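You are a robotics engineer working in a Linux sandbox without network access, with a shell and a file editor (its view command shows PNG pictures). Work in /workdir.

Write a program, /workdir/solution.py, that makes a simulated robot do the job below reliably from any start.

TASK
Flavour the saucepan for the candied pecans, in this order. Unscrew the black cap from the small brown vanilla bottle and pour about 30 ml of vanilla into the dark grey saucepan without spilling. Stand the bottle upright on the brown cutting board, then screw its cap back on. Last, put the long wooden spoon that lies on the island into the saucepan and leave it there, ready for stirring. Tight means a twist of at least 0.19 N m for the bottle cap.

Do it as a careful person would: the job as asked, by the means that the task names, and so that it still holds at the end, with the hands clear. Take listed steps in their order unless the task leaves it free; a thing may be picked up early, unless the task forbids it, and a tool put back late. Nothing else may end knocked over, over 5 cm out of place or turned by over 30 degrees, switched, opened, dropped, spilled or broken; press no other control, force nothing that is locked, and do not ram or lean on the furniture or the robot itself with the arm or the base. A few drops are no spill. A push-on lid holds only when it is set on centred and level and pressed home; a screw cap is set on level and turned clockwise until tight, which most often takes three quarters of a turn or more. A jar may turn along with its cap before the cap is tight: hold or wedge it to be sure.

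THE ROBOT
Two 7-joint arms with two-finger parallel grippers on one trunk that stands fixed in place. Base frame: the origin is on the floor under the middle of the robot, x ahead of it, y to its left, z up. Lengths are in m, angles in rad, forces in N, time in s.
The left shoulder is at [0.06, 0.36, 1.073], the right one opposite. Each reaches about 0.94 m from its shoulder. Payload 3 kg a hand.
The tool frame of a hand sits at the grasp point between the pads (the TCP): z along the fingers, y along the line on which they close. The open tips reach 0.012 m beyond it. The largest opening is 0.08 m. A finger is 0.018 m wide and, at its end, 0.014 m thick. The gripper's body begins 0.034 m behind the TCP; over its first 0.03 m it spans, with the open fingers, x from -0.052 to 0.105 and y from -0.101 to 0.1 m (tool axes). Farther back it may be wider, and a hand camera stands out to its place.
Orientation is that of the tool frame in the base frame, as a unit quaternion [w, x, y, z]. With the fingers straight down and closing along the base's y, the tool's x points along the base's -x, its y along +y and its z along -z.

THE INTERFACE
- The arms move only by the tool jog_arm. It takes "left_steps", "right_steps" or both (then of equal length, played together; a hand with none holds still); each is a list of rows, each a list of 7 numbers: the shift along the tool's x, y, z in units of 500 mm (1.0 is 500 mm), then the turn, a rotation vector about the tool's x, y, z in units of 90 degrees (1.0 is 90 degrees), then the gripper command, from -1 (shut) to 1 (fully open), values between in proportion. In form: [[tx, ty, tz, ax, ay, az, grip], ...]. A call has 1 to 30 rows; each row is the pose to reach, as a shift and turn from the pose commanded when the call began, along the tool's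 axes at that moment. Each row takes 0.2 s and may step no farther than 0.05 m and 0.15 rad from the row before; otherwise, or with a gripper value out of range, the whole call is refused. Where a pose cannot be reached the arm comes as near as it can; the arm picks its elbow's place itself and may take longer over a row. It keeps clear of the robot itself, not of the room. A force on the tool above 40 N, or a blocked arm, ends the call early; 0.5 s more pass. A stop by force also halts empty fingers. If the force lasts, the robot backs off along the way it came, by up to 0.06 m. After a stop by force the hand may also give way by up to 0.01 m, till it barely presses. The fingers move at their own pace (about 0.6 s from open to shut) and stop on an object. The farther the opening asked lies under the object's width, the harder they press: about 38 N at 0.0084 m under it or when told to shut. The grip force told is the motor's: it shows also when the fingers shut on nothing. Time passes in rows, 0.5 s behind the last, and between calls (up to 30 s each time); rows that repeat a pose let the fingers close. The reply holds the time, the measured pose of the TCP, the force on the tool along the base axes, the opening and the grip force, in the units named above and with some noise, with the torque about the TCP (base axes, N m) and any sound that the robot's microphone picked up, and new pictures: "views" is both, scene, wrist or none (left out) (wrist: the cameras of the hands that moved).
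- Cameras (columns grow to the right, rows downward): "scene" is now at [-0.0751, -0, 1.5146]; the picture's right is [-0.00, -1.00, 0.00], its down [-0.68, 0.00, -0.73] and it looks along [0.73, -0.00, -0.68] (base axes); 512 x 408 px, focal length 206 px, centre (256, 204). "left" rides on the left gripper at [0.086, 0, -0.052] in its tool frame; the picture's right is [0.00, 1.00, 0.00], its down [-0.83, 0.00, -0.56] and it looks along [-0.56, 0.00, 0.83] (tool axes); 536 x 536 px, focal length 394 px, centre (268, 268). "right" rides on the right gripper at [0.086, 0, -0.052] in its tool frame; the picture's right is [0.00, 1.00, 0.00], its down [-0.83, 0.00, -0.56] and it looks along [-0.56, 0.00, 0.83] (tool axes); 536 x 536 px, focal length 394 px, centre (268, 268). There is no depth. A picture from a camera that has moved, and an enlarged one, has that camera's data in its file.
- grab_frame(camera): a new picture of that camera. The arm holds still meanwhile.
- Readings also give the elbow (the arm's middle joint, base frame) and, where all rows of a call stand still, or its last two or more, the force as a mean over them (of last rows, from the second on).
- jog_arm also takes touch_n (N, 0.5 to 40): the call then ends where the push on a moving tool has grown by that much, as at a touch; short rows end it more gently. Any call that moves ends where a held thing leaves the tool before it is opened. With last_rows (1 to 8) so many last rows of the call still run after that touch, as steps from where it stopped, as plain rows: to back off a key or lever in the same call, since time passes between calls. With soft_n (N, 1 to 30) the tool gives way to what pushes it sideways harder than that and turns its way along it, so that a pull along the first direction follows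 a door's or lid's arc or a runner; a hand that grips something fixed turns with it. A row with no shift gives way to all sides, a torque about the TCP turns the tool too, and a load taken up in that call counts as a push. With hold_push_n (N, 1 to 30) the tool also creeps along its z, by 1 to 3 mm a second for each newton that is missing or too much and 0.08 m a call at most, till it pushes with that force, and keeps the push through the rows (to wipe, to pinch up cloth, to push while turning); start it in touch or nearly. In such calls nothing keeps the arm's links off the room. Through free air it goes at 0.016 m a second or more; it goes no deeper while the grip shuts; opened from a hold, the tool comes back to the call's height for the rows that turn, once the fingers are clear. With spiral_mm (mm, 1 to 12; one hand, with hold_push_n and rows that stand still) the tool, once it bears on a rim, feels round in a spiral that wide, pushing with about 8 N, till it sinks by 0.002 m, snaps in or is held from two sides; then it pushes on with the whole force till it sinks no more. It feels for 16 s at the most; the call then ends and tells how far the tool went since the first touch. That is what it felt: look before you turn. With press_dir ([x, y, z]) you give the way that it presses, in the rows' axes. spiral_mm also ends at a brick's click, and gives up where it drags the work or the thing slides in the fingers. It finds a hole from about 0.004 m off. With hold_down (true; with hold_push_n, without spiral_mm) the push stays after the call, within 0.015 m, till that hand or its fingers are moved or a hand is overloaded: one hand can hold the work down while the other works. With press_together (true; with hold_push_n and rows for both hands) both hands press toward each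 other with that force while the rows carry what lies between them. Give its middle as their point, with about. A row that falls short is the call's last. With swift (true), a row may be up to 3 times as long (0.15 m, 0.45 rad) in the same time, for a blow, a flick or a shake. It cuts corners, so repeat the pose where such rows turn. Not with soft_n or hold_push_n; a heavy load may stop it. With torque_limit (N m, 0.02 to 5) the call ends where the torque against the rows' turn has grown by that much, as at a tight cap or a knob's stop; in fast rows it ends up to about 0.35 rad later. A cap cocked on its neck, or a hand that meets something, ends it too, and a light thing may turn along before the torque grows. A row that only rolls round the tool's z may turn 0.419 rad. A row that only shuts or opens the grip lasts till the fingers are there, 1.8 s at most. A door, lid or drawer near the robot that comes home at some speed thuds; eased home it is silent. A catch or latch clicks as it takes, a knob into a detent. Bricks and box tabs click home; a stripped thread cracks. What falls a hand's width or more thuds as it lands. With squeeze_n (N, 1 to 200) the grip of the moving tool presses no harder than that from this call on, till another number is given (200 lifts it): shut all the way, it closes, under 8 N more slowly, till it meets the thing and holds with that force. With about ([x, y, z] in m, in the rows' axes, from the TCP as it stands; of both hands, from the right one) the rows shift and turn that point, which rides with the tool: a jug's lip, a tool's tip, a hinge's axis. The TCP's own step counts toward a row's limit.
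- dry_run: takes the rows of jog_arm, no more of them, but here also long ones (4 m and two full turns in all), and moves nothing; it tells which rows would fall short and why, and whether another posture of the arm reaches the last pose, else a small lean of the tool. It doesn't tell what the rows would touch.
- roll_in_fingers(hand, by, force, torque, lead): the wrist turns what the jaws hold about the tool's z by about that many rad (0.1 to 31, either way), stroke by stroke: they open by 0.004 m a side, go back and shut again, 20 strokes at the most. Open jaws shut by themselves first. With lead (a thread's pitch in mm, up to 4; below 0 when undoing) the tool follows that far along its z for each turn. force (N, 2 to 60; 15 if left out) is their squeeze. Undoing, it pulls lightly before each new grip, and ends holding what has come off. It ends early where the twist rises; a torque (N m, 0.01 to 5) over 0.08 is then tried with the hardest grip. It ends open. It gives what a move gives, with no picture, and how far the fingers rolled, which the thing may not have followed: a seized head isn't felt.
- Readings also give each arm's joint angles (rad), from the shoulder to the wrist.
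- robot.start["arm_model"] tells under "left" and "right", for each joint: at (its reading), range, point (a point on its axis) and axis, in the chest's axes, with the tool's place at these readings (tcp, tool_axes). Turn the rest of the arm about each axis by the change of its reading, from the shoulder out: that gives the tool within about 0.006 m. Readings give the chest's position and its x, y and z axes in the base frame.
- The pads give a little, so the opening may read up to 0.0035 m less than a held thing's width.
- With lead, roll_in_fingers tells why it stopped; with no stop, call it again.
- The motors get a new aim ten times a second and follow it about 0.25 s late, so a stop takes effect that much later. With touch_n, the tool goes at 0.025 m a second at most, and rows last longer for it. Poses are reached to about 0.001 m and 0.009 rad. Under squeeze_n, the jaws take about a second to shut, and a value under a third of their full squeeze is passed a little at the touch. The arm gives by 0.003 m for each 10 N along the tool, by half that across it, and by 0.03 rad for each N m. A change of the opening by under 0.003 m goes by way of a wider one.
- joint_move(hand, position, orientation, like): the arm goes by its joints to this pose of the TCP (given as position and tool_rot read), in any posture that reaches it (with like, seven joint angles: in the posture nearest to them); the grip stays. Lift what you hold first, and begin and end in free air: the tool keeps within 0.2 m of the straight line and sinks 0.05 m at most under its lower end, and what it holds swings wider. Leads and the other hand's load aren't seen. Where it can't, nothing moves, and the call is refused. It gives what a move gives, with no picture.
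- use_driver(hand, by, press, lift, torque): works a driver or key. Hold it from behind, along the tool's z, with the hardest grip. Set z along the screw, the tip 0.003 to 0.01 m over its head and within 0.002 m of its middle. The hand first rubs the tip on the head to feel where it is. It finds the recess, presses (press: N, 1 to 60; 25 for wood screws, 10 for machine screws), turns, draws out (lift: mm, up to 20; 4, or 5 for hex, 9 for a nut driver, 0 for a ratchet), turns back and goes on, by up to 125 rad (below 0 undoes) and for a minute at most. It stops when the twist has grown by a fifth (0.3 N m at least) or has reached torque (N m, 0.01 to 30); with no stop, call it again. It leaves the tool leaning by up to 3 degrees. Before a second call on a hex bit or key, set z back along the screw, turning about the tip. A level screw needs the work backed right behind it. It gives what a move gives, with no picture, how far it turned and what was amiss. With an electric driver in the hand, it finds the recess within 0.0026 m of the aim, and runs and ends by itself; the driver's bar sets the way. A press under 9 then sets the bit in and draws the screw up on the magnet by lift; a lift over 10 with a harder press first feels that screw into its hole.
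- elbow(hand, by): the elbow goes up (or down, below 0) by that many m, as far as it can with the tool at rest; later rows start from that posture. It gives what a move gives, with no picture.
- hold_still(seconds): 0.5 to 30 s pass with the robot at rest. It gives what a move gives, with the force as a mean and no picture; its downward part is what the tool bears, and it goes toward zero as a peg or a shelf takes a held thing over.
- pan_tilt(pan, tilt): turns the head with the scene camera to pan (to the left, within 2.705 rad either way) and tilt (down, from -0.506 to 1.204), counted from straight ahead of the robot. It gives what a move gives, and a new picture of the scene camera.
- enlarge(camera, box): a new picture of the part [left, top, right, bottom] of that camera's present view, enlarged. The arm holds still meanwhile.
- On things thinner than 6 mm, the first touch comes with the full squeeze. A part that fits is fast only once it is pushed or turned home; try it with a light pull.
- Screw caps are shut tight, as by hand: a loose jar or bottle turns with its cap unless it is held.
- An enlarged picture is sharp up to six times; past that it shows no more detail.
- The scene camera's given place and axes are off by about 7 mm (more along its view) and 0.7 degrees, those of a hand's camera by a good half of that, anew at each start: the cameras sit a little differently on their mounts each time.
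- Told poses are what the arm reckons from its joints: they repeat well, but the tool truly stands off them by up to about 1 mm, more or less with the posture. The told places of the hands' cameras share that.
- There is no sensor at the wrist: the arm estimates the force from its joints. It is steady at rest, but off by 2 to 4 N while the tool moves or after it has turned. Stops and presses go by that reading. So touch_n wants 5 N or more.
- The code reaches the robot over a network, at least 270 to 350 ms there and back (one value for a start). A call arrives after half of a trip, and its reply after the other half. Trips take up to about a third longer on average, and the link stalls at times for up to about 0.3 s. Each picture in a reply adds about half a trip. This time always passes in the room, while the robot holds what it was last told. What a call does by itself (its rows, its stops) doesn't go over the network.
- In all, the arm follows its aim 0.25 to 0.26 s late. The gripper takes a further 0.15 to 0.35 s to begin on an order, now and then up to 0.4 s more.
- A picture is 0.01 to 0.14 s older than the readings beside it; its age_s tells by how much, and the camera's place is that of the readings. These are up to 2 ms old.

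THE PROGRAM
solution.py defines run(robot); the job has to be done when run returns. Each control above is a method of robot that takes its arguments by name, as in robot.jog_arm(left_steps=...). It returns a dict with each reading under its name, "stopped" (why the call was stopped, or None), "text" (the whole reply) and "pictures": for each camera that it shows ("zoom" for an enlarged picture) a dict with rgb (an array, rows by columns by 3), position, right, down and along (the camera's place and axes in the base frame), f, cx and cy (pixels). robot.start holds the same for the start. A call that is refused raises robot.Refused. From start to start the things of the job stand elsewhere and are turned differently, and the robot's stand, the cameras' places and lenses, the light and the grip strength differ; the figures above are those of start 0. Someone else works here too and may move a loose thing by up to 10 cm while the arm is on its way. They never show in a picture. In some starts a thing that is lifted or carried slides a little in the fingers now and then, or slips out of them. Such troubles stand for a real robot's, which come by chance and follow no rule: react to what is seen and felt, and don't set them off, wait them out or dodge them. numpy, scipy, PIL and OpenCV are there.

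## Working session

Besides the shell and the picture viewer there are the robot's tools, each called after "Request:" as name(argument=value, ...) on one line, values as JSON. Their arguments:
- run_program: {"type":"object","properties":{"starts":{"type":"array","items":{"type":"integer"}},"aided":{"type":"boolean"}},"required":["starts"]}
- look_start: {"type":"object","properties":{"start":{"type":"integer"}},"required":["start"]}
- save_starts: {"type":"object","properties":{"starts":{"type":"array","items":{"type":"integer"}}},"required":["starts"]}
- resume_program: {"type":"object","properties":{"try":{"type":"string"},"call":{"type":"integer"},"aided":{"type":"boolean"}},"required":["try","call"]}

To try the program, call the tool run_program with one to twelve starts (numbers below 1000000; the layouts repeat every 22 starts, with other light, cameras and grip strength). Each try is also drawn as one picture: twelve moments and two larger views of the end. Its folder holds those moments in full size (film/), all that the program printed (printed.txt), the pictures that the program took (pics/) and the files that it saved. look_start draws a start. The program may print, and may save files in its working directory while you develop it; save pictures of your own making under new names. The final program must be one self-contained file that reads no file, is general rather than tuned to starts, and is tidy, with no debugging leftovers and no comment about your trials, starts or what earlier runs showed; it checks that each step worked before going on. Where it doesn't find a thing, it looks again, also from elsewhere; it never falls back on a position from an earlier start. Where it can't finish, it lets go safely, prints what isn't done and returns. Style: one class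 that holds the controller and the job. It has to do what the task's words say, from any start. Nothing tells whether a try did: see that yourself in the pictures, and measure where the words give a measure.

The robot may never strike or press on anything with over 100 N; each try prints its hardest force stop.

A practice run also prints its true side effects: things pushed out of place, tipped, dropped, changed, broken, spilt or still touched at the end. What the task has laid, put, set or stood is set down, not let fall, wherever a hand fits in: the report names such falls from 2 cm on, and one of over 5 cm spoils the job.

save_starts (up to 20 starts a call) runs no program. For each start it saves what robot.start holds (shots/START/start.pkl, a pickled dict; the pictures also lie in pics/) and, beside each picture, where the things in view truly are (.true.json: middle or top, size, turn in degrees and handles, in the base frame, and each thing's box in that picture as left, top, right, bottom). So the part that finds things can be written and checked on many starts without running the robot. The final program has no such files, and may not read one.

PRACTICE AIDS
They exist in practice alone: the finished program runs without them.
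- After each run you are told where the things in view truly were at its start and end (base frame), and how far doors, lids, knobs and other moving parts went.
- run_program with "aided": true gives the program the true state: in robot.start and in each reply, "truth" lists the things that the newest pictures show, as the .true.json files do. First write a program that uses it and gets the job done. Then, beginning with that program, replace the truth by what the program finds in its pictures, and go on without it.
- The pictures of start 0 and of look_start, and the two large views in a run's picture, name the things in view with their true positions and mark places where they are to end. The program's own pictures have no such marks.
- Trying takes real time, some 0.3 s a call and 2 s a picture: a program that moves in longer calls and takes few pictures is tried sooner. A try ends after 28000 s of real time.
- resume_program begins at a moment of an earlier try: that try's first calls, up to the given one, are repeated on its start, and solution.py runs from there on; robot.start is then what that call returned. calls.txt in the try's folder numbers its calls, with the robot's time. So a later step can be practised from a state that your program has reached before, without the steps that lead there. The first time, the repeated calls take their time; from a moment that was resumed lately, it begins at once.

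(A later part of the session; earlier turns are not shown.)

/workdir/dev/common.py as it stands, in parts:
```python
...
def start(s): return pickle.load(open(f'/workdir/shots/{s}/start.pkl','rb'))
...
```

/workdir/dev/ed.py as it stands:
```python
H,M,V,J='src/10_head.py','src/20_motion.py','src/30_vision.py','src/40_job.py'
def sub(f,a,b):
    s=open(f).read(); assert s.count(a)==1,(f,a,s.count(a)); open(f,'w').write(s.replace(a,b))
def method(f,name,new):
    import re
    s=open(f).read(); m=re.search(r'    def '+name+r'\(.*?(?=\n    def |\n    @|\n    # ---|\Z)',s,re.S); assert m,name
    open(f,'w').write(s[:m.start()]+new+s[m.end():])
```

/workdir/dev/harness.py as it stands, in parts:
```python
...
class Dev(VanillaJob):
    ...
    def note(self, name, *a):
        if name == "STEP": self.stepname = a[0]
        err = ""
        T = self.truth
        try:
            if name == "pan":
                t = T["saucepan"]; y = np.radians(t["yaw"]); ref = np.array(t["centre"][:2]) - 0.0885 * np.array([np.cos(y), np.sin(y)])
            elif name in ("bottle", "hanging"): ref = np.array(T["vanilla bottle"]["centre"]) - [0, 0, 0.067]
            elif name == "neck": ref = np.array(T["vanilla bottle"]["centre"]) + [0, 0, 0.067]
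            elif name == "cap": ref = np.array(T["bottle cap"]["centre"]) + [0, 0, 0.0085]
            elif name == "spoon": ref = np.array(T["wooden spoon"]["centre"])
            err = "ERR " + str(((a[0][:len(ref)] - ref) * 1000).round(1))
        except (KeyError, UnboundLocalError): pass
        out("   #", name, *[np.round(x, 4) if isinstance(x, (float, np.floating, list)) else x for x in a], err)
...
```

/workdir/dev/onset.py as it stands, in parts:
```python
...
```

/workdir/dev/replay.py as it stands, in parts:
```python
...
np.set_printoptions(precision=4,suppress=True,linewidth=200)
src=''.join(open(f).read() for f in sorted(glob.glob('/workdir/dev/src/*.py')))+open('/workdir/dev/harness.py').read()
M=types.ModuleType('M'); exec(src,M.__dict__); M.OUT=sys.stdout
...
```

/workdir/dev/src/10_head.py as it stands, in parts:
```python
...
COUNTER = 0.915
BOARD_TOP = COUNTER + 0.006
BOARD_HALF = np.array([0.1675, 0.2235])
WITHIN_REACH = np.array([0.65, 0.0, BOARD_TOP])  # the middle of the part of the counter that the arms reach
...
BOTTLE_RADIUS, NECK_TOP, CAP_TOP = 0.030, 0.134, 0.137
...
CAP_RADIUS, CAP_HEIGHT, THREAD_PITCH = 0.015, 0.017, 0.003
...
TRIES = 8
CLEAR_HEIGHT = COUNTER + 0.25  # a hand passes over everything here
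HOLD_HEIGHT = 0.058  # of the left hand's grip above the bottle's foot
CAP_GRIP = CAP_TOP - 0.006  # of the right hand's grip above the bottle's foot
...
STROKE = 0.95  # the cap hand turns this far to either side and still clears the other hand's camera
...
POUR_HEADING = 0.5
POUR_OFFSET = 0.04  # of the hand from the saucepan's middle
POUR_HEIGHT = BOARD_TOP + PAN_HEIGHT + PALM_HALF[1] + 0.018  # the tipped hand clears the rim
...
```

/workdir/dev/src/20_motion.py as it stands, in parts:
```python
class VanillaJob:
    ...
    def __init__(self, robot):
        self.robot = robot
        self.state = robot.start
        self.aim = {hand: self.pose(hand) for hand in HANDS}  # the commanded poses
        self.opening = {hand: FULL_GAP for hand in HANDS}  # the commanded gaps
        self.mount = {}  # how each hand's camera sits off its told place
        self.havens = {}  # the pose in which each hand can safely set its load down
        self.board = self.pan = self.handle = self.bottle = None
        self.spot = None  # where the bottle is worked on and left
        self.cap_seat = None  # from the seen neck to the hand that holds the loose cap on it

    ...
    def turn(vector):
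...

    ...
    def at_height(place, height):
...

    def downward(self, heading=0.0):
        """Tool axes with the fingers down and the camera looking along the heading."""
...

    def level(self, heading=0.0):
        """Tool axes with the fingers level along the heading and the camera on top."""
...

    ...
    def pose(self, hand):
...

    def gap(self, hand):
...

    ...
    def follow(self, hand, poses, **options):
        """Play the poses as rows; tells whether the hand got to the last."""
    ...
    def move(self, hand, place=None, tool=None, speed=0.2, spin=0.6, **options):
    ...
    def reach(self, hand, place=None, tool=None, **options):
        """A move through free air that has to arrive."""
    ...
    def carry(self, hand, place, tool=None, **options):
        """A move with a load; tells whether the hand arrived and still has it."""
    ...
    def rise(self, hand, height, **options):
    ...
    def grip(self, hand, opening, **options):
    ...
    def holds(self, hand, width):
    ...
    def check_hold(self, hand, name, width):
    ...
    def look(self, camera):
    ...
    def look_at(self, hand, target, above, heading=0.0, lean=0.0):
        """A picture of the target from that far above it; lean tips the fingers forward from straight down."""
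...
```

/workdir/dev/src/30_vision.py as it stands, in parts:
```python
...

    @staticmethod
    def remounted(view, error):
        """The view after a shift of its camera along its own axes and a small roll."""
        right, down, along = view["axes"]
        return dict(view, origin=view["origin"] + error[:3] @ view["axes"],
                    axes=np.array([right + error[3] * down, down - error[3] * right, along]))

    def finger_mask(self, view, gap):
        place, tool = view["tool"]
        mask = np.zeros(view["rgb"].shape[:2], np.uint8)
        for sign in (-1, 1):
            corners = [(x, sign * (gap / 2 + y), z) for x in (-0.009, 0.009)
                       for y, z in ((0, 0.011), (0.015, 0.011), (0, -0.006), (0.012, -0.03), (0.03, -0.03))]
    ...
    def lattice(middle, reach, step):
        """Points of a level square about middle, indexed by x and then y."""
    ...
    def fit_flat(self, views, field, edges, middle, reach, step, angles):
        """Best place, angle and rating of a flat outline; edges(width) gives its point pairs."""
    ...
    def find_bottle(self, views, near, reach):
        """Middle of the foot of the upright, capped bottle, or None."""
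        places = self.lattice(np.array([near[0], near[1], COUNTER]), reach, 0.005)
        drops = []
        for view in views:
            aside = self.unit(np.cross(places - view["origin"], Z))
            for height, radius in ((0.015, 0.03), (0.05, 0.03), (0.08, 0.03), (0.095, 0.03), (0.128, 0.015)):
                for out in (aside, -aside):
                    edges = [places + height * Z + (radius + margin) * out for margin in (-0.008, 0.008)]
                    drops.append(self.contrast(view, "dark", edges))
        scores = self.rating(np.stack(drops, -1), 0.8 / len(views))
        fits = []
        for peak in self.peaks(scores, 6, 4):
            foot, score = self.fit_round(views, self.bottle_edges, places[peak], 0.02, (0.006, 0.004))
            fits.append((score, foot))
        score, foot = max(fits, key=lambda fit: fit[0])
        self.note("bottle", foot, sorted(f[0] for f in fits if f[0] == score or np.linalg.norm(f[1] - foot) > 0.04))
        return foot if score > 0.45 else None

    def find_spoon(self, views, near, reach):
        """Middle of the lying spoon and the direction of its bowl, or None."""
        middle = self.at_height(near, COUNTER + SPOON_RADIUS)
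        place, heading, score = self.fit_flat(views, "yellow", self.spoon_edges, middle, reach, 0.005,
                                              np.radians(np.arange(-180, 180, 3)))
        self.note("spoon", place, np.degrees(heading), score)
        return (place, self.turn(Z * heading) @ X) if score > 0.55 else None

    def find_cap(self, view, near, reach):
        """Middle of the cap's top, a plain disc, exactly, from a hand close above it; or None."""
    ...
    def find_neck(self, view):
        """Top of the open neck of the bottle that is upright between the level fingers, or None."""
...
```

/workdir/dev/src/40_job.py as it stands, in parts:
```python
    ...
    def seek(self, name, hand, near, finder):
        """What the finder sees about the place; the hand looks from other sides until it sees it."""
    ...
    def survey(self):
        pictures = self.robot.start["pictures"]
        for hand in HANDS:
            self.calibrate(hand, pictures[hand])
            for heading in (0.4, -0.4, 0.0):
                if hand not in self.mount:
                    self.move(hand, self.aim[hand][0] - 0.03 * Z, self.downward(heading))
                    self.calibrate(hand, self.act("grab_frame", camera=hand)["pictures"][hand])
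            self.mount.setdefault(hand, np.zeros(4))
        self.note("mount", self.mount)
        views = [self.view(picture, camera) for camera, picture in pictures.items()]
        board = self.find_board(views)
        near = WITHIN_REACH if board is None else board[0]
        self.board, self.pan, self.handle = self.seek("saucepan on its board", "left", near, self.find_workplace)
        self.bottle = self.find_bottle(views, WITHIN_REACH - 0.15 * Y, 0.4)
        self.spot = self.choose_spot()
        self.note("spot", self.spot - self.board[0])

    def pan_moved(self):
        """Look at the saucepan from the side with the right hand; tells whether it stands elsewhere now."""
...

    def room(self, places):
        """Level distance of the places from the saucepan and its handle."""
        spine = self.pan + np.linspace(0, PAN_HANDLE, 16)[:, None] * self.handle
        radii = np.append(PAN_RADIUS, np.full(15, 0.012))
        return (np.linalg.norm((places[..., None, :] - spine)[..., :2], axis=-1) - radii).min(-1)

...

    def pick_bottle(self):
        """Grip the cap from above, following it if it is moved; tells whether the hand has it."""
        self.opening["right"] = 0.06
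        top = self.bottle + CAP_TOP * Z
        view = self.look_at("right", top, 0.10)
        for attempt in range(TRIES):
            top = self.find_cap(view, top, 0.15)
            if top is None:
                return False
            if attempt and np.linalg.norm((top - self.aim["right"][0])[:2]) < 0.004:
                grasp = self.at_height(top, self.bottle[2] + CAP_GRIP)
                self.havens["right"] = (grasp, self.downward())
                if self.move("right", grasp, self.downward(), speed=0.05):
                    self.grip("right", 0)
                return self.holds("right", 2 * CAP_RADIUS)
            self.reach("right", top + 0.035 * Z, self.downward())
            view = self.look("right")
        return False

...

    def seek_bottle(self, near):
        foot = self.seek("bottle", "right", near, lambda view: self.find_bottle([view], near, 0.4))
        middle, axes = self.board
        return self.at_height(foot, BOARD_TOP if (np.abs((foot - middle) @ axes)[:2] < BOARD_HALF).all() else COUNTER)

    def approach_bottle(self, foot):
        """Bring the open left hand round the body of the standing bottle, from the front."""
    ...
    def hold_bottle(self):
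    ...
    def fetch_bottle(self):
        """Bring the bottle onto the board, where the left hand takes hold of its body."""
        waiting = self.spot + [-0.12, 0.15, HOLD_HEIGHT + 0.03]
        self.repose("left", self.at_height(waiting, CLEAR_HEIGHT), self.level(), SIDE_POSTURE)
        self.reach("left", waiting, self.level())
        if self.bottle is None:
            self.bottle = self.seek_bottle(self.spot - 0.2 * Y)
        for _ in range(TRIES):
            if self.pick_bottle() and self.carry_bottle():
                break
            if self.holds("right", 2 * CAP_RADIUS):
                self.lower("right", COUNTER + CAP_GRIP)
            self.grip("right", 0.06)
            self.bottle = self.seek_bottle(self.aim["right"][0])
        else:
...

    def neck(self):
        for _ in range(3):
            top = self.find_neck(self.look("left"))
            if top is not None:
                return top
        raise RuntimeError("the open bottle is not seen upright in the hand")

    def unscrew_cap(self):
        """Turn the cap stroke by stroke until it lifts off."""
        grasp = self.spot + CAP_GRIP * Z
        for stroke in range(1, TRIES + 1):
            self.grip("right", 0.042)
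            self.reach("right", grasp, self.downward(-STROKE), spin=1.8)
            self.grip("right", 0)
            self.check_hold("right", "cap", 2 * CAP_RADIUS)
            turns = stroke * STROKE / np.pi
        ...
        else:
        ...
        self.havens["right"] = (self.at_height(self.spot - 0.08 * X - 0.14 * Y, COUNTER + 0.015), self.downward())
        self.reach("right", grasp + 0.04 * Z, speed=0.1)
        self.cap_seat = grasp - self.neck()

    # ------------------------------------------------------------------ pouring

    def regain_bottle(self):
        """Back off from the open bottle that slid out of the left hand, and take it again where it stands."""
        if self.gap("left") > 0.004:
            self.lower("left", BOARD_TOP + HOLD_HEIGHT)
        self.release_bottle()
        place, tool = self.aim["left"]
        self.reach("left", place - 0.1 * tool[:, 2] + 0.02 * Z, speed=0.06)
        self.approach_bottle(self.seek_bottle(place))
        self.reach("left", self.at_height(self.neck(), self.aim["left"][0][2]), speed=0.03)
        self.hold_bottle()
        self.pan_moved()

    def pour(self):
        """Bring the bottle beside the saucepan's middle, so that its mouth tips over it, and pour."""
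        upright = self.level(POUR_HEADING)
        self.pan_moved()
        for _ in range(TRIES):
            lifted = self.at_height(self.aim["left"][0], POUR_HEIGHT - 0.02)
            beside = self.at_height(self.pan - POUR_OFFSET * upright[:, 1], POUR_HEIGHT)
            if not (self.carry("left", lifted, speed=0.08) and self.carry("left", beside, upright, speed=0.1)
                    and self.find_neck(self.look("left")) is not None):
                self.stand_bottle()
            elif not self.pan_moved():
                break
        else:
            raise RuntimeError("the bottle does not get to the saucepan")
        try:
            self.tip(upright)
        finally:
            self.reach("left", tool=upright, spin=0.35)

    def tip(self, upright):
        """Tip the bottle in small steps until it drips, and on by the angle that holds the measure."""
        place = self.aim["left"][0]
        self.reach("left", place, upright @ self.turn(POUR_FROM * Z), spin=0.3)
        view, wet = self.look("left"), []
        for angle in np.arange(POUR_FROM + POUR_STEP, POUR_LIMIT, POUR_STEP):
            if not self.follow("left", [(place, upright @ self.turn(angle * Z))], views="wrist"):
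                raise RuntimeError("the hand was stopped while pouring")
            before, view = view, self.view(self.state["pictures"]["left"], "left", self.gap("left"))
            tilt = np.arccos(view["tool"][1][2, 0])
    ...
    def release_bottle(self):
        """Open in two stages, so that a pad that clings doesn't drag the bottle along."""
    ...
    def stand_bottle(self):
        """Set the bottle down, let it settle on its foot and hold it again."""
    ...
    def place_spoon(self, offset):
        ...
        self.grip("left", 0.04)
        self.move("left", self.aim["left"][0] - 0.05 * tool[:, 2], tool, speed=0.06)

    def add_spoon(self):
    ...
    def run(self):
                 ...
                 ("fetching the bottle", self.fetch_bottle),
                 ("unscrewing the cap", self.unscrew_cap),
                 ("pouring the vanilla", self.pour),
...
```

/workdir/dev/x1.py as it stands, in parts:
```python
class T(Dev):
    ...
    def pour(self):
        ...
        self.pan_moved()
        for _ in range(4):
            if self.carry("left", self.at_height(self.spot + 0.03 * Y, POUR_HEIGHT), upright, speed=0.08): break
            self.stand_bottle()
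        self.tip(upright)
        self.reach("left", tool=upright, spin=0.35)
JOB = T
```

View /tmp/a.png

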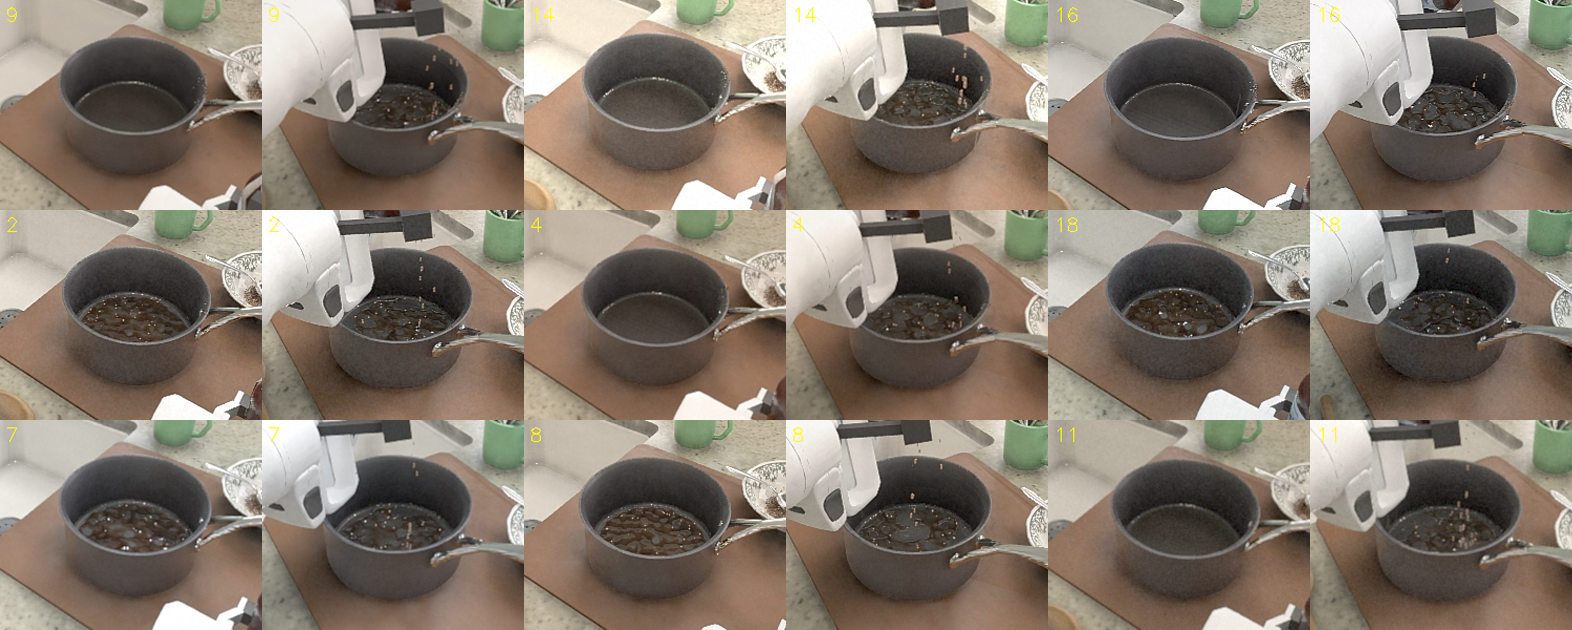

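```bash
cd /workdir/dev; python3 onset.py 24; sed -i 's/^POUR_OFFSET = .*/POUR_OFFSET = 0.052  # of the hand from the pan'"'"'s middle: both the stream and drips off the finger fall inside/' src/10_head.py
```

```text
024_start2 0.0592 off -0.27 first 77.5 est 77.51 | true first 77.24 est 77.24 final 81.29
024_start4 0.0584 off -0.17 first 77.5 est 77.39 | true first 77.35 est 77.22 final 81.24
024_start7 0.0593 off -0.29 first 77.6 est 77.49 | true first 77.27 est 77.20 final 81.41
024_start8 0.0593 off -0.17 first 76.9 est 76.84 | true first 76.72 est 76.67 final 80.75
024_start9 0.0592 off 0.08 first 77.4 est 77.34 | true first 77.52 est 77.42 final 81.55
024_start11 0.0583 off -0.17 first 77.5 est 77.41 | true first 77.30 est 77.24 final 81.45
024_start14 0.058 off 0.07 first 77.5 est 77.37 | true first 77.61 est 77.44 final 82.08
024_start16 0.0586 off 0.23 first 77.6 est 77.55 | true first 77.79 est 77.78 final 81.93
024_start18 0.0581 off 0.01 first 76.8 est 76.84 | true first 76.81 est 76.85 final 81.41
```

```bash
cd /workdir/dev; ./ev 022_start7 108 132 q | grep -v 'true\|grab' | sed 's/ w=[^ ]*//; s/left hand would fall short: //; s/; another posture.*//' | cut -c1-210; ./ev 022_start12 36 56 | grep -v 'grab' | sed 's/| pan.*//' | cut -c1-150
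```

```text
   # spoon [0.594  0.1195 0.921 ] 89.5362 0.8843 ERR [1.  0.5 0. ]
[109] t=251.2 jog_arm {left_steps: 16} p=[0.5938,0.0946,1.1208] gap=0.0351 F=[1.6,-1.5,2.3] Tz=-0.5 q=[0.939,0.131,-0.504,1.792,0.065,1.236,1.981]
   # spoon [0.5914 0.12   0.921 ] 89.1638 0.8676 ERR [-1.6  1.   0. ]
[111] t=253.7 jog_arm {left_steps: 5} p=[0.5914,0.1,1.0109] gap=0.0351 F=[1.1,-0.4,3.3] Tz=-0.34 q=[0.976,0.22,-0.548,1.983,0.134,0.974,1.918]
   # spoon [0.5913 0.1215 0.921 ] 89.6434 0.8854 ERR [-1.7  2.5  0. ]
   # offset -0.02 0.0122
[113] t=256.9 jog_arm {left_steps: 8} p=[0.5911,0.1013,0.9507] gap=0.0351 F=[1.5,-1.3,2.6] Tz=-0.38 q=[0.948,0.309,-0.517,2.037,0.197,0.846,1.883]
   # spoon [0.5923 0.1175 0.921 ] 0.9475 0.9475 ERR [-0.7 -1.5  0. ]
[115] t=261.2 jog_arm {left_steps: 14,touch_n: 7} p=[0.5916,0.1019,0.9275] gap=0.0351 F=[-0.1,0.8,0.5] Tz=-0.12 q=[0.932,0.349,-0.499,2.047,0.225,0.799,1.864] stopped in row 14 (left hand): the force on the too
[116] t=262.2 jog_arm {left_steps: 1} p=[0.5916,0.1017,0.9286] gap=0.0351 F=[-0.5,0.8,-0.2] Tz=-0.07 q=[0.934,0.347,-0.499,2.047,0.225,0.801,1.864]
[117] t=263.9 jog_arm {left_steps: 1} p=[0.5916,0.1018,0.9285] gap=0.0107 F=[-0.4,0.8,-0.8] Tz=-0.08 q=[0.934,0.347,-0.499,2.047,0.223,0.801,1.864]
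[118] t=267.2 jog_arm {left_steps: 12} p=[0.5911,0.1014,1.0825] gap=0.0107 F=[-0.2,1.2,-2.4] Tz=-0.24 q=[0.953,0.14,-0.525,1.883,0.073,1.14,1.965]
[119] t=267.2 dry_run {left_steps: 2} row 1,2 (row 1: joint 7 at its end (1 is at the shoulder); short by 0.073 m and 0.332 rad
[120] t=267.2 dry_run {left_steps: 2} row 1,2 (row 1: joint 7 at its end (1 is at the shoulder); short by 0.109 m and 0.559 rad
[121] t=267.2 dry_run {left_steps: 2} every row is in reach
   # heading -60.0
[122] t=273.9 jog_arm {left_steps: 24} p=[0.7129,0.2531,1.1379] gap=0.0107 F=[-0.1,0.5,-4.3] Tz=0.24 q=[0.45,0.682,-0.305,0.922,-0.197,1.885,-0.892]
   # spoon [0.72   0.2411 1.1218] [-0.02] [0.02] 0.6743 ERR [ 1.  -1.9 -0.2]
[124] t=275.7 jog_arm {right_steps: 1} p=[0.6218,-0.0702,1.3036] gap=0.0458 F=[0.9,-0.5,-0.6] Tz=0.05 q=[0.15,0.017,0.265,1.583,0.257,1.171,-0.637]
   # pan [0.7858 0.1765 0.921 ] [0.2323 0.2326 0.488  0.6959] 0.646 ERR [3.1 0.3]
[126] t=279.4 jog_arm {left_steps: 11} p=[0.7461,0.2426,1.0417] gap=0.0107 F=[-0.4,0.2,-2.6] Tz=0.26 q=[0.419,0.84,-0.274,0.894,-0.169,1.763,-0.852]
[127] t=283.0 jog_arm {left_steps: 14,touch_n: 7} p=[0.7459,0.2427,1.0157] gap=0.0107 F=[0.6,0.4,2.4] Tz=0.08 q=[0.422,0.833,-0.269,0.97,-0.171,1.695,-0.833]
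   # rest [-0.0001  0.0001 -0.0015]
[128] t=284.4 jog_arm {left_steps: 1} p=[0.7458,0.2424,1.0159] gap=0.0198 F=[0.4,1.4,3.1] Tz=0.02 q=[0.422,0.834,-0.269,0.967,-0.171,1.698,-0.833]
[129] t=285.9 jog_arm {left_steps: 1} p=[0.7457,0.2422,1.0165] gap=0.0398 F=[1.3,-0.5,4.1] Tz=0.03 q=[0.424,0.834,-0.269,0.965,-0.171,1.698,-0.833]
[130] t=287.9 jog_arm {left_steps: 7} p=[0.7557,0.2251,1.0523] gap=0.0398 F=[1.8,1.6,-1.7] Tz=0.02 q=[0.375,1.075,-0.269,0.438,-0.143,1.979,-0.876] left hand out of reach,approached as far as the arm can: row 6
[131] t=291.2 jog_arm {left_steps: 12} p=[0.5838,0.2591,1.2855] gap=0.0398 F=[1.1,0.6,-1.2] Tz=-0.1 q=[0.646,-0.054,-0.436,1.573,-0.023,1.625,0.208]
   # spoon [0.7578 0.2221 0.9955] 0.7866 ERR [1.8 3.1 3.5]
[36] t=81.1 jog_arm {left_steps: 12} p=[0.7184,-0.0498,1.118] gap=0.0 F=[5.2,-3.2,-2.0] Tz=0.93 stopped in row 12 (left hand): the held thing left the
[37] t=82.6 jog_arm {left_steps: 1} p=[0.7184,-0.0501,1.1176] gap=0.065 F=[5.0,-2.6,-2.1] Tz=0.82
[38] t=84.0 jog_arm {left_steps: 1} p=[0.7184,-0.0501,1.1176] gap=0.08 F=[5.2,-2.6,-1.9] Tz=0.82
[39] t=87.1 jog_arm {left_steps: 11} p=[0.6196,-0.0683,1.1375] gap=0.08 F=[3.9,-2.7,-2.2] Tz=0.85
[40] t=90.1 jog_arm {right_steps: 11} p=[0.5438,-0.0499,1.2922] gap=0.0295 F=[-0.5,-0.9,-0.2] Tz=-0.22
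      true: bottle [0.718,-0.062,0.988] y126 t0 
   # bottle [ 0.6494 -0.1208  0.915 ] [0.2211 0.377  0.378  0.4075 0.4344 0.4453] ERR [-68.6 -58.8  -6. ]
[42] t=93.1 jog_arm {right_steps: 8} p=[0.5491,-0.1659,1.3387] gap=0.0295 F=[0.3,0.0,-0.8] Tz=0.0
      true: bottle [0.718,-0.062,0.988] y126 t0 
   # bottle [ 0.7244 -0.0568  0.915 ] [0.3409 0.3416 0.3438 0.3493 0.3755 0.4545] ERR [ 6.4  5.2 -6. ]
[44] t=95.7 jog_arm {left_steps: 6} p=[0.6544,-0.0562,0.9979] gap=0.08 F=[4.6,-3.1,-2.0] Tz=0.95
[45] t=98.4 jog_arm {left_steps: 9} p=[0.7239,-0.0568,0.9782] gap=0.08 F=[2.2,-3.5,-2.6] Tz=0.92
      true: bottle [0.72,-0.063,0.988] y127 t0 
   # neck [ 0.7207 -0.0646  1.053 ] 0.9758 [-0.003  -0.0065 -0.0012] ERR [ 0.7 -1.6 -2. ]
[47] t=100.7 jog_arm {left_steps: 4} p=[0.7203,-0.065,0.9783] gap=0.08 F=[3.4,-3.6,-3.0] Tz=0.88
[48] t=102.8 jog_arm {left_steps: 1} p=[0.7205,-0.0642,0.9782] gap=0.0582 F=[3.4,-3.1,-2.7] Tz=0.87
[49] t=105.0 jog_arm {right_steps: 7} p=[0.6219,-0.1264,1.3037] gap=0.0295 F=[1.6,-1.1,0.4] Tz=0.15
      true: bottle [0.72,-0.064,0.988] y127 t0 
   # pan [0.7849 0.1311 0.921 ] [0.3148 0.3466 0.7387 0.7818] 0.7548 ERR [2.3 5. ]
[51] t=107.2 jog_arm {left_steps: 4} p=[0.7206,-0.0653,1.0027] gap=0.0582 F=[3.9,-2.7,-4.7] Tz=0.68
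[52] t=108.9 jog_arm {left_steps: 4} p=[0.7181,-0.0786,1.0035] gap=0.0582 F=[2.7,-3.6,-5.5] Tz=0.87
[53] t=109.9 jog_arm {left_steps: 1} p=[0.7182,-0.0783,1.0034] gap=0.0582 F=[2.8,-3.8,-5.9] Tz=0.91
[54] t=113.4 jog_arm {left_steps: 13,touch_n: 7} p=[0.7183,-0.0782,0.9783] gap=0.0582 F=[1.0,1.5,0.7] Tz=-0.04
[55] t=115.3 jog_arm {left_steps: 1} p=[0.7183,-0.0781,0.9781] gap=0.0653 F=[0.8,1.0,-0.2] Tz=-0.02
[56] t=116.7 jog_arm {left_steps: 1} p=[0.7183,-0.0781,0.9782] gap=0.08 F=[0.6,0.9,-0.2] Tz=-0.02
```

```bash
cd /workdir/dev; ls ../runs/022_start12/pics | grep png | head -14 | tr '\n' ' '; P=$(ls ../runs/022_start12/pics | grep png | sed -n '9,11p' | cut -c1-3 | tr '\n' ' '); ./mos 3 0.8 022_start12 $P
```

```text
000_left.png 000_right.png 000_scene.png 002_left.png 008_right.png 010_right.png 043_left.png 047_right.png 055_right.png 057_right.png 061_left.png 066_right.png 080_left.png 081_left.png 
```

View /tmp/a.png

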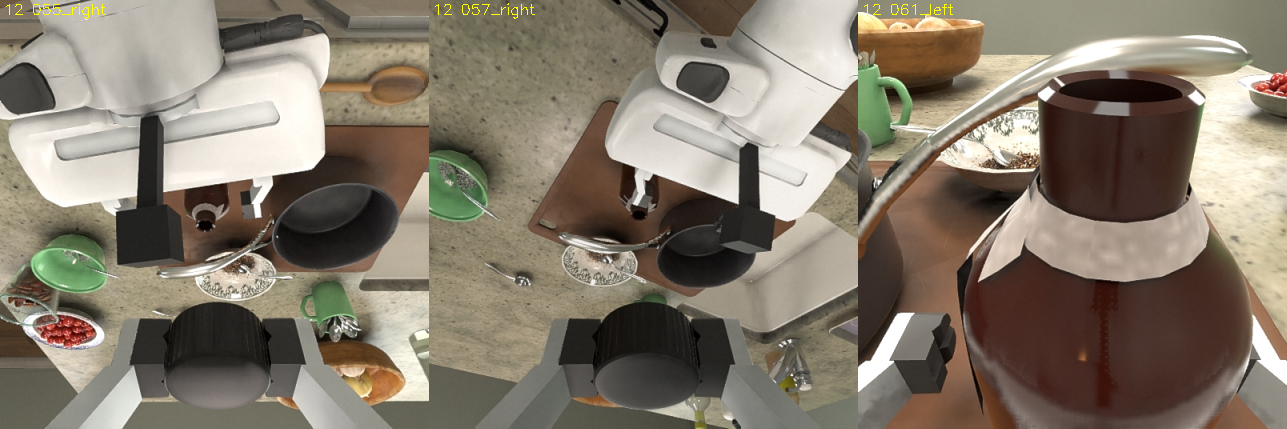

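```bash
cd /workdir/dev; python3 - <<'E'
from ed import *
sub(V,"places = self.lattice(np.array([near[0], near[1], COUNTER]), reach, 0.005)","places = self.lattice(near, reach, 0.005)")
sub(V,'"""Middle of the foot of the upright, capped bottle, or None."""','"""Middle of the foot of the bottle that stands upright at the height of near, or None."""')
sub(J,"self.find_bottle(views, WITHIN_REACH - 0.15 * Y, 0.4)","self.find_bottle(views, self.at_height(WITHIN_REACH - 0.15 * Y, COUNTER), 0.4)")
sub(V,'''    @staticmethod
    def disc_edges(''','''    @staticmethod
    def fallen_edges(width):
        """The outline of the capped bottle on its side, about its middle."""
        sides = [(along, BOTTLE_RADIUS) for along in np.linspace(0.01, 0.085, 5)] + [(CAP_GRIP, CAP_RADIUS)] * 3
        ends = [(0.0, 0.008, -X), (0.0, 0.02, -X), (CAP_TOP, 0.004, X), (CAP_TOP, 0.008, X)]
        half = [(along, aside, Y) for along, aside in sides] + ends + [(0.102, 0.0255, 0.6 * X + 0.8 * Y)] * 2
        points, normals = np.array([[(along - CAP_TOP / 2) * X + sign * aside * Y, normal * [1, sign, 1]]
                                    for along, aside, normal in half for sign in (-1, 1)]).transpose(1, 0, 2)
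        return np.array([points - width * normals, points + width * normals])

    @staticmethod
    def disc_edges(''')
sub(V,'''    def find_spoon(self''','''    def find_fallen(self, views, near, reach):
        """Middle of the bottle that lies on its side and the direction of its cap, or None."""
        place, heading, score = self.fit_flat(views, "dark", self.fallen_edges, near + BOTTLE_RADIUS * Z, reach,
                                              0.005, np.radians(np.arange(-180, 180, 5)))
        self.note("fallen", place, np.degrees(heading), score)
        return (place, self.turn(Z * heading) @ X) if score > 0.55 else None

    def find_spoon(self''')
method(J,'pick_bottle','''    def pick_cap(self, top):
        """Grip the cap from above, following it if it is moved; tells whether the hand has it."""
        self.opening["right"] = 0.06
        view = self.look_at("right", top, 0.10)
        for attempt in range(TRIES):
            top = self.find_cap(view, top, 0.15)
            if top is None:
                return False
            if attempt and np.linalg.norm((top - self.aim["right"][0])[:2]) < 0.004:
                grasp = self.at_height(top, max(top[2] + CAP_GRIP - CAP_TOP, self.ground(top)[2] + 0.014))
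                self.havens["right"] = (grasp, self.downward())
                if self.move("right", grasp, self.downward(), speed=0.05):
                    self.grip("right", 0)
                return self.holds("right", 2 * CAP_RADIUS)
            self.reach("right", top + 0.035 * Z, self.downward(), speed=0.1)
            view = self.look("right")
        return False
''')
method(J,'seek_bottle','''    def right_bottle(self, middle, way):
        """Stand the fallen bottle up about the edge of its foot: held lightly, its cap pivots between the pads."""
        heading = (np.arctan2(way[1], way[0]) + np.pi / 2) % np.pi - np.pi / 2
        self.opening["right"] = 0.06
        view = self.look_at("right", middle, 0.24, heading, -0.2)
        middle, way = self.find_fallen([view], self.ground(middle), 0.05) or (middle, way)
        edge = self.ground(middle) - CAP_TOP / 2 * way
        lever = (CAP_TOP - CAP_HEIGHT / 2) * way + BOTTLE_RADIUS * Z
        arc = [(edge + self.turn(angle * np.cross(way, Z)) @ lever + 0.002 * Z, self.downward(heading))
               for angle in np.linspace(0, np.pi / 2, 28)]
        self.reach("right", arc[0][0] + 0.12 * Z, arc[0][1])
        self.lower("right", arc[0][0][2])
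        self.grip("right", 0, squeeze_n=7)
        if self.holds("right", 2 * CAP_RADIUS):
            self.follow("right", arc)
        self.grip("right", 0.06, squeeze_n=200)

    def seek_bottle(self, near):
        """The foot of the capped bottle, which is stood up first if it has fallen over."""
        def finder(view):
            fallen = self.find_fallen([view], self.at_height(near, COUNTER), 0.3)
            if fallen is None:
                return self.find_bottle([view], self.at_height(near, COUNTER), 0.4)
            self.right_bottle(*fallen)
            return self.aim["right"][0]

        return self.ground(self.seek("bottle", "right", near, finder))
''')
sub(J,'''    def room(self, places):''','''    def ground(self, place):
        """The point under the place on the board or on the counter."""
        middle, axes = self.board
        return self.at_height(place, BOARD_TOP if (np.abs((place - middle) @ axes)[:2] < BOARD_HALF).all() else COUNTER)

    def room(self, places):''')
sub(J,"if self.pick_bottle() and self.carry_bottle():","if self.pick_cap(self.bottle + CAP_TOP * Z) and self.carry_bottle():")
method(J,'regain_bottle','''    def regain_bottle(self):
        """Back off from the open bottle that slid out of the left hand, and take it again where it stands."""
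        if self.gap("left") > 0.004:
            self.lower("left", BOARD_TOP + HOLD_HEIGHT)
        self.release_bottle()
        place, tool = self.aim["left"]
        self.reach("left", place - 0.14 * tool[:, 2] + 0.02 * Z, speed=0.08)
        for aside in (0.0, -0.06, 0.06):
            lookout = self.spot + [-0.14, aside, 0.1]
            self.reach("left", self.at_height(lookout, self.aim["left"][0][2]), self.level())
            self.reach("left", lookout)
            foot = self.find_bottle([self.look("left")], self.spot, 0.12)
            if foot is not None:
                break
        else:
            raise RuntimeError("the open bottle fell and is not seen standing")
        self.approach_bottle(self.ground(foot))
        self.reach("left", self.at_height(self.neck(), self.aim["left"][0][2]), speed=0.03)
        self.hold_bottle()

    def regain_cap(self):
        """Take the cap up again if it fell: off the neck, or from where it lies, with the bottle out of the way."""
        for _ in range(3):
            if self.holds("right", 2 * CAP_RADIUS):
                return
            if self.pick_cap(self.spot + CAP_TOP * Z):
                self.unscrew_cap()
                continue
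            self.grip("right", 0.06)
            self.bring_bottle()
            for aside in (0.0, -0.15):
                near = self.ground(self.spot + aside * Y) + CAP_HEIGHT * Z
                top = self.find_cap(self.look_at("right", near, 0.25, 1.0, 0.15), near, 0.2)
                if top is not None and self.pick_cap(self.ground(top) + CAP_HEIGHT * Z):
                    break
            self.pan_moved()
            self.stand_bottle()
        self.check_hold("right", "cap", 2 * CAP_RADIUS)

    def open_bottle(self):
        self.unscrew_cap()
        self.rise("right", CLEAR_HEIGHT, speed=0.1)
        self.regain_cap()
''')
method(J,'pour','''    def bring_bottle(self):
        """Bring the open bottle over the saucepan, while the right hand stands off and watches the pan."""
        upright = self.level(POUR_HEADING)
        self.pan_moved()
        for _ in range(TRIES):
            lifted = self.at_height(self.aim["left"][0], POUR_HEIGHT - 0.02)
            over = self.at_height(self.pan - POUR_OFFSET * upright[:, 1], POUR_HEIGHT)
            if not (self.carry("left", lifted, speed=0.08) and self.carry("left", over, upright, speed=0.1)
                    and self.find_neck(self.look("left")) is not None):
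                self.stand_bottle()
            elif not self.pan_moved():
                return
        raise RuntimeError("the bottle does not get to the saucepan")

    def pour(self):
        self.bring_bottle()
        upright = self.aim["left"][1]
        try:
            self.tip(upright)
        finally:
            self.reach("left", tool=upright, spin=0.35)
''')
sub(J,'''        self.reach("right", grasp + 0.04 * Z, speed=0.1)
        self.cap_seat = grasp - self.neck()
''','''        if self.carry("right", grasp + 0.04 * Z, speed=0.1):
            self.cap_seat = grasp - self.neck()
''')
sub(M,"self.cap_seat = None  #","self.cap_seat = (CAP_GRIP + THREAD_PITCH - NECK_TOP) * Z  #")
sub(J,'''        for _ in range(3):
            seat = self.neck() + self.cap_seat
            self.reach("right", seat + 0.05 * Z, self.downward(STROKE))
            self.reach("right", seat + 0.018 * Z, speed=0.08)
            self.check_hold("right", "cap", 2 * CAP_RADIUS)
            self.lower("right", seat[2] - 0.002)
            if self.pose("right")[0][2] > seat[2] + 0.003:
                self.follow("right", [self.aim["right"]] * 3, hold_push_n=8, spiral_mm=5)
                self.aim["right"] = self.pose("right")
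            self.note("seat", self.pose("right")[0] - seat)
            if self.pose("right")[0][2] < seat[2] + 0.006:
                return
            self.rise("right", seat[2] + 0.05, speed=0.05)
''','''        for _ in range(4):
            self.regain_cap()
            seat, tool = self.neck() + self.cap_seat, self.downward(STROKE)
            if self.carry("right", seat + 0.045 * Z, tool) and self.carry("right", seat + 0.018 * Z, speed=0.08):
                self.lower("right", seat[2] - 0.002)
                if self.holds("right", 2 * CAP_RADIUS) and self.pose("right")[0][2] > seat[2] + 0.003:
                    self.follow("right", [self.aim["right"]] * 3, hold_push_n=8, spiral_mm=5)
                    self.aim["right"] = self.pose("right")
                self.note("seat", self.pose("right")[0] - seat)
                if self.holds("right", 2 * CAP_RADIUS) and self.pose("right")[0][2] < seat[2] + 0.007:
                    return
            self.rise("right", seat[2] + 0.045, speed=0.05)
''')
sub(J,'("unscrewing the cap", self.unscrew_cap)','("unscrewing the cap", self.open_bottle)')
sub(J,'''        self.move("left", self.aim["left"][0] - 0.05 * tool[:, 2], tool, speed=0.06)
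''','''        self.rise("left", place[2] + 0.06, speed=0.06)
''')
sub('harness.py','''            elif name == "neck"''','''            elif name == "fallen": ref = np.array(T["vanilla bottle"]["centre"])
            elif name == "neck"''')
E
cat > x4.py <<'E'
class T(Dev):
    """Lays the bottle down on its side, to try the righting."""
    done = False
    def carry_bottle(self):
        if self.done: return super().carry_bottle()
        self.done = True
        rng = np.random.default_rng(int(self.robot.start["left_position"][0] * 1e4))
        p = self.aim["right"][0]
        q = self.at_height(self.spot + [rng.uniform(-0.04, 0.0), rng.uniform(-0.16, -0.02), 0], p[2] + 0.03)
        self.move("right", p + 0.03 * Z, speed=0.06); self.move("right", q, speed=0.06)
        a = rng.uniform(-np.pi, np.pi); axis = np.array([np.cos(a), np.sin(a), 0])
        self.move("right", self.ground(q) + 0.125 * Z, self.turn(0.75 * axis) @ self.downward(), speed=0.06)
        return False
    def lower(self, hand, height):
        if abs(height - COUNTER - CAP_GRIP) > 1e-6: super().lower(hand, height)
    def open_bottle(self): raise RuntimeError("enough")
JOB = T
E
./build x4.py
```

```text
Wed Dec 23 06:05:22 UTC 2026
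```

Request:
run_program(starts=[25,31,36,38,43,47], aided=true)

```text
start 25: the program ran to its end; ended at 122 s after 51 calls; force stops 0; side effects: none; picture: runs/025_start25/film.png
truly, at the start (base frame, m): vanilla bottle middle [0.53, -0.287, 0.982], turned -70.0 degrees; saucepan middle [0.698, 0.089, 0.988], turned -80.0 degrees; cutting board top [0.722, 0.106, 0.921], turned 90.0 degrees; wooden spoon middle [0.479, 0.231, 0.921], turned -94.0 degrees; bottle cap middle [0.53, -0.287, 1.044], turned -71.0 degrees; bag of pecans middle [0.56, -0.415, 0.97]
truly, at the end (base frame, m): vanilla bottle middle [0.622, -0.025, 0.988], turned 176.0 degrees; saucepan middle [0.698, 0.089, 0.988], turned -80.0 degrees; cutting board top [0.722, 0.106, 0.921], turned 90.0 degrees; wooden spoon middle [0.479, 0.231, 0.921], turned -94.0 degrees; bottle cap middle [0.622, -0.025, 1.05], turned 176.0 degrees; cutting board middle [0.722, 0.106, 0.918], turned 89.0 degrees; patterned bowl middle [0.846, 0.039, 0.946], turned 100.0 degrees; teaspoon middle [0.845, 0.085, 0.956], turned -77.0 degrees; sugar spoon middle [0.806, -0.235, 0.962], turned -88.0 degrees; small green bowl middle [0.806, -0.263, 0.949], turned 90.0 degrees; island top drawer middle [0.654, -0.12, 0.752], slid to 0.0 (shut 0.0, open 0.39); bag of pecans middle [0.56, -0.415, 0.97]
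truly, parts that move: island top drawer slides from 0 (shut) to 390 (open) mm: 0 at the start, 0 to 0 on the way, 0 at the end
Stopped: enough. Not done: unscrewing the cap, pouring the vanilla, standing the bottle on the board, screwing the cap on, putting the spoon into the saucepan.

start 31: the program ran to its end; ended at 115 s after 55 calls; force stops 0; side effects: vanilla tipped; picture: runs/025_start31/film.png
truly, at the start (base frame, m): vanilla bottle middle [0.543, -0.182, 0.982], turned 168.0 degrees; saucepan middle [0.548, 0.089, 0.988], turned -80.0 degrees; cutting board top [0.572, 0.106, 0.921], turned 90.0 degrees; wooden spoon middle [0.34, 0.072, 0.921], turned 95.0 degrees; bottle cap middle [0.543, -0.182, 1.044], turned 168.0 degrees; cutting board middle [0.572, 0.106, 0.918], turned 89.0 degrees; teaspoon middle [0.695, 0.085, 0.956], turned -77.0 degrees; patterned bowl middle [0.696, 0.039, 0.946], turned 100.0 degrees; tasting spoon middle [0.814, 0.248, 0.972], turned -112.0 degrees; tasting spoon middle [0.807, 0.259, 0.971], turned 101.0 degrees; small green bowl middle [0.656, -0.263, 0.949], turned 90.0 degrees; sugar spoon middle [0.656, -0.235, 0.962], turned -88.0 degrees; tasting spoon middle [0.816, 0.252, 0.971], turned -63.0 degrees; tasting spoon middle [0.81, 0.262, 0.971], turned 52.0 degrees
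truly, at the end (base frame, m): vanilla bottle middle [0.443, -0.073, 0.951], turned 124.0 degrees; saucepan middle [0.549, 0.09, 0.988], turned -76.0 degrees; cutting board top [0.572, 0.106, 0.921], turned 90.0 degrees; wooden spoon middle [0.34, 0.072, 0.921], turned 95.0 degrees; bottle cap middle [0.391, -0.108, 0.951], turned 124.0 degrees; cutting board middle [0.572, 0.106, 0.918], turned 89.0 degrees; teaspoon middle [0.695, 0.085, 0.956], turned -77.0 degrees; patterned bowl middle [0.696, 0.039, 0.946], turned 100.0 degrees; tasting spoon middle [0.814, 0.248, 0.972], turned -112.0 degrees; tasting spoon middle [0.807, 0.259, 0.971], turned 101.0 degrees; tasting spoon middle [0.816, 0.252, 0.971], turned -63.0 degrees; tasting spoon middle [0.81, 0.262, 0.971], turned 52.0 degrees; tasting spoon middle [0.816, 0.26, 0.972], turned -6.0 degrees; green mug middle [0.812, 0.24, 0.958], turned -84.0 degrees; island top drawer middle [0.504, -0.12, 0.752], slid to 0.0 (shut 0.0, open 0.39)
truly, parts that move: island top drawer slides from 0 (shut) to 390 (open) mm: 0 at the start, 0 to 0 on the way, 0 at the end
Stopped: the right hand cannot get where it is needed. Not done: fetching the bottle, unscrewing the cap, pouring the vanilla, standing the bottle on the board, screwing the cap on, putting the spoon into the saucepan.

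start 36: the program ran to its end; ended at 74 s after 40 calls; force stops 0; side effects: vanilla tipped; picture: runs/025_start36/film.png
truly, at the start (base frame, m): vanilla bottle middle [0.601, -0.172, 0.982], turned 155.0 degrees; saucepan middle [0.698, 0.089, 0.988], turned -80.0 degrees; cutting board top [0.722, 0.106, 0.921], turned 90.0 degrees; wooden spoon middle [0.5, 0.13, 0.921], turned 90.0 degrees; bottle cap middle [0.601, -0.172, 1.044], turned 155.0 degrees; bag of pecans middle [0.56, -0.415, 0.97]; small green bowl middle [0.806, -0.262, 0.949], turned 90.0 degrees; sugar spoon middle [0.806, -0.234, 0.962], turned -88.0 degrees
truly, at the end (base frame, m): vanilla bottle middle [0.617, -0.053, 0.951], turned 98.0 degrees; saucepan middle [0.698, 0.089, 0.988], turned -80.0 degrees; cutting board top [0.722, 0.106, 0.921], turned 90.0 degrees; wooden spoon middle [0.5, 0.13, 0.921], turned 90.0 degrees; cutting board middle [0.722, 0.106, 0.918], turned 89.0 degrees; bottle cap middle [0.556, -0.062, 0.951], turned 98.0 degrees; teaspoon middle [0.845, 0.086, 0.956], turned -77.0 degrees; patterned bowl middle [0.846, 0.039, 0.946], turned 100.0 degrees; tasting spoon middle [0.963, 0.248, 0.972], turned -112.0 degrees; tasting spoon middle [0.957, 0.26, 0.971], turned 101.0 degrees; tasting spoon middle [0.966, 0.252, 0.971], turned -63.0 degrees
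truly, parts that move: island top drawer slides from 0 (shut) to 390 (open) mm: 0 at the start, 0 to 0 on the way, 0 at the end
Stopped: the right hand cannot get where it is needed. Not done: fetching the bottle, unscrewing the cap, pouring the vanilla, standing the bottle on the board, screwing the cap on, putting the spoon into the saucepan.

start 38: the program ran to its end; ended at 62 s after 32 calls; force stops 0; side effects: vanilla tipped; picture: runs/025_start38/film.png
truly, at the start (base frame, m): vanilla bottle middle [0.497, -0.072, 0.982], turned -80.0 degrees; saucepan middle [0.698, 0.089, 0.988], turned -80.0 degrees; cutting board top [0.722, 0.106, 0.921], turned 90.0 degrees; wooden spoon middle [0.5, 0.13, 0.921], turned 90.0 degrees; bottle cap middle [0.497, -0.072, 1.044], turned -80.0 degrees; cutting board middle [0.722, 0.106, 0.918], turned 89.0 degrees
truly, at the end (base frame, m): vanilla bottle middle [0.588, -0.079, 0.951], turned -91.0 degrees; saucepan middle [0.698, 0.089, 0.988], turned -80.0 degrees; cutting board top [0.722, 0.106, 0.921], turned 90.0 degrees; wooden spoon middle [0.5, 0.13, 0.921], turned 90.0 degrees; bottle cap middle [0.65, -0.079, 0.951], turned -91.0 degrees; cutting board middle [0.722, 0.106, 0.918], turned 89.0 degrees; patterned bowl middle [0.846, 0.039, 0.946], turned 100.0 degrees; teaspoon middle [0.845, 0.085, 0.956], turned -77.0 degrees; tasting spoon middle [0.964, 0.248, 0.972], turned -112.0 degrees; tasting spoon middle [0.966, 0.252, 0.971], turned -63.0 degrees; sugar spoon middle [0.806, -0.235, 0.962], turned -88.0 degrees; tasting spoon middle [0.957, 0.259, 0.971], turned 101.0 degrees; small green bowl middle [0.806, -0.263, 0.949], turned 90.0 degrees; tasting spoon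 middle [0.966, 0.26, 0.972], turned -6.0 degrees; tasting spoon middle [0.96, 0.262, 0.971], turned 52.0 degrees; green mug middle [0.962, 0.24, 0.958], turned -84.0 degrees
truly, parts that move: island top drawer slides from 0 (shut) to 390 (open) mm: 0 at the start, 0 to 0 on the way, 0 at the end
Stopped: the right hand cannot get where it is needed. Not done: fetching the bottle, unscrewing the cap, pouring the vanilla, standing the bottle on the board, screwing the cap on, putting the spoon into the saucepan.

start 43: the program ran to its end; ended at 51 s after 25 calls; force stops 0; side effects: vanilla tipped; picture: runs/025_start43/film.png
truly, at the start (base frame, m): vanilla bottle middle [0.62, -0.271, 0.982], turned -128.0 degrees; saucepan middle [0.648, 0.189, 0.988], turned -80.0 degrees; cutting board top [0.672, 0.206, 0.921], turned 90.0 degrees; wooden spoon middle [0.455, 0.182, 0.921], turned -82.0 degrees; bottle cap middle [0.62, -0.271, 1.044], turned -128.0 degrees; bag of pecans middle [0.51, -0.315, 0.97]
truly, at the end (base frame, m): vanilla bottle middle [0.541, -0.055, 0.945], turned -100.0 degrees; saucepan middle [0.648, 0.189, 0.988], turned -80.0 degrees; cutting board top [0.672, 0.206, 0.921], turned 90.0 degrees; wooden spoon middle [0.455, 0.182, 0.921], turned -82.0 degrees; bottle cap middle [0.602, -0.066, 0.945], turned -100.0 degrees; cutting board middle [0.672, 0.206, 0.918], turned 89.0 degrees; patterned bowl middle [0.796, 0.139, 0.946], turned 100.0 degrees; teaspoon middle [0.795, 0.186, 0.956], turned -77.0 degrees; sugar spoon middle [0.756, -0.134, 0.962], turned -88.0 degrees; small green bowl middle [0.756, -0.162, 0.949], turned 90.0 degrees; island top drawer middle [0.604, -0.02, 0.752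], slid to 0.0 (shut 0.0, open 0.39); tasting spoon middle [0.913, 0.348, 0.972], turned -112.0 degrees; tasting spoon middle [0.916, 0.352, 0.971], turned -63.0 degrees; bag of pecans middle [0.51, -0.315, 0.97]
truly, parts that move: island top drawer slides from 0 (shut) to 390 (open) mm: 0 at the start, 0 to 0 on the way, 0 at the end
Stopped: the right hand cannot get where it is needed. Not done: fetching the bottle, unscrewing the cap, pouring the vanilla, standing the bottle on the board, screwing the cap on, putting the spoon into the saucepan.

start 47: the program ran to its end; ended at 48 s after 25 calls; force stops 0; side effects: vanilla tipped; picture: runs/025_start47/film.png
truly, at the start (base frame, m): vanilla bottle middle [0.53, -0.287, 0.982], turned -70.0 degrees; saucepan middle [0.698, 0.089, 0.988], turned -80.0 degrees; cutting board top [0.722, 0.106, 0.921], turned 90.0 degrees; wooden spoon middle [0.479, 0.231, 0.921], turned -94.0 degrees; bottle cap middle [0.53, -0.287, 1.044], turned -71.0 degrees; bag of pecans middle [0.56, -0.415, 0.97]; cutting board middle [0.722, 0.106, 0.918], turned 89.0 degrees
truly, at the end (base frame, m): vanilla bottle middle [0.607, -0.087, 0.951], turned -156.0 degrees; saucepan middle [0.698, 0.089, 0.988], turned -80.0 degrees; cutting board top [0.722, 0.106, 0.921], turned 90.0 degrees; wooden spoon middle [0.479, 0.231, 0.921], turned -94.0 degrees; bottle cap middle [0.632, -0.143, 0.951], turned -156.0 degrees; patterned bowl middle [0.846, 0.039, 0.946], turned 100.0 degrees; teaspoon middle [0.845, 0.085, 0.956], turned -77.0 degrees; cutting board middle [0.722, 0.106, 0.918], turned 89.0 degrees; sugar spoon middle [0.806, -0.235, 0.962], turned -88.0 degrees; small green bowl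 middle [0.806, -0.263, 0.949], turned 90.0 degrees; tasting spoon middle [0.964, 0.248, 0.972], turned -112.0 degrees; measuring spoon middle [1.05, -0.1, 0.924], turned 90.0 degrees; island top drawer middle [0.654, -0.12, 0.752], slid to 0.0 (shut 0.0, open 0.39); tasting spoon middle [0.966, 0.252, 0.971], turned -63.0 degrees; tasting spoon middle [0.957, 0.259, 0.971], turned 101.0 degrees; glass measuring cup middle [0.886, -0.392, 0.961], turned 58.0 degrees
truly, parts that move: island top drawer slides from 0 (shut) to 390 (open) mm: 0 at the start, 0 to 0 on the way, 0 at the end
Stopped: the right hand cannot get where it is needed. Not done: fetching the bottle, unscrewing the cap, pouring the vanilla, standing the bottle on the board, screwing the cap on, putting the spoon into the saucepan.
```

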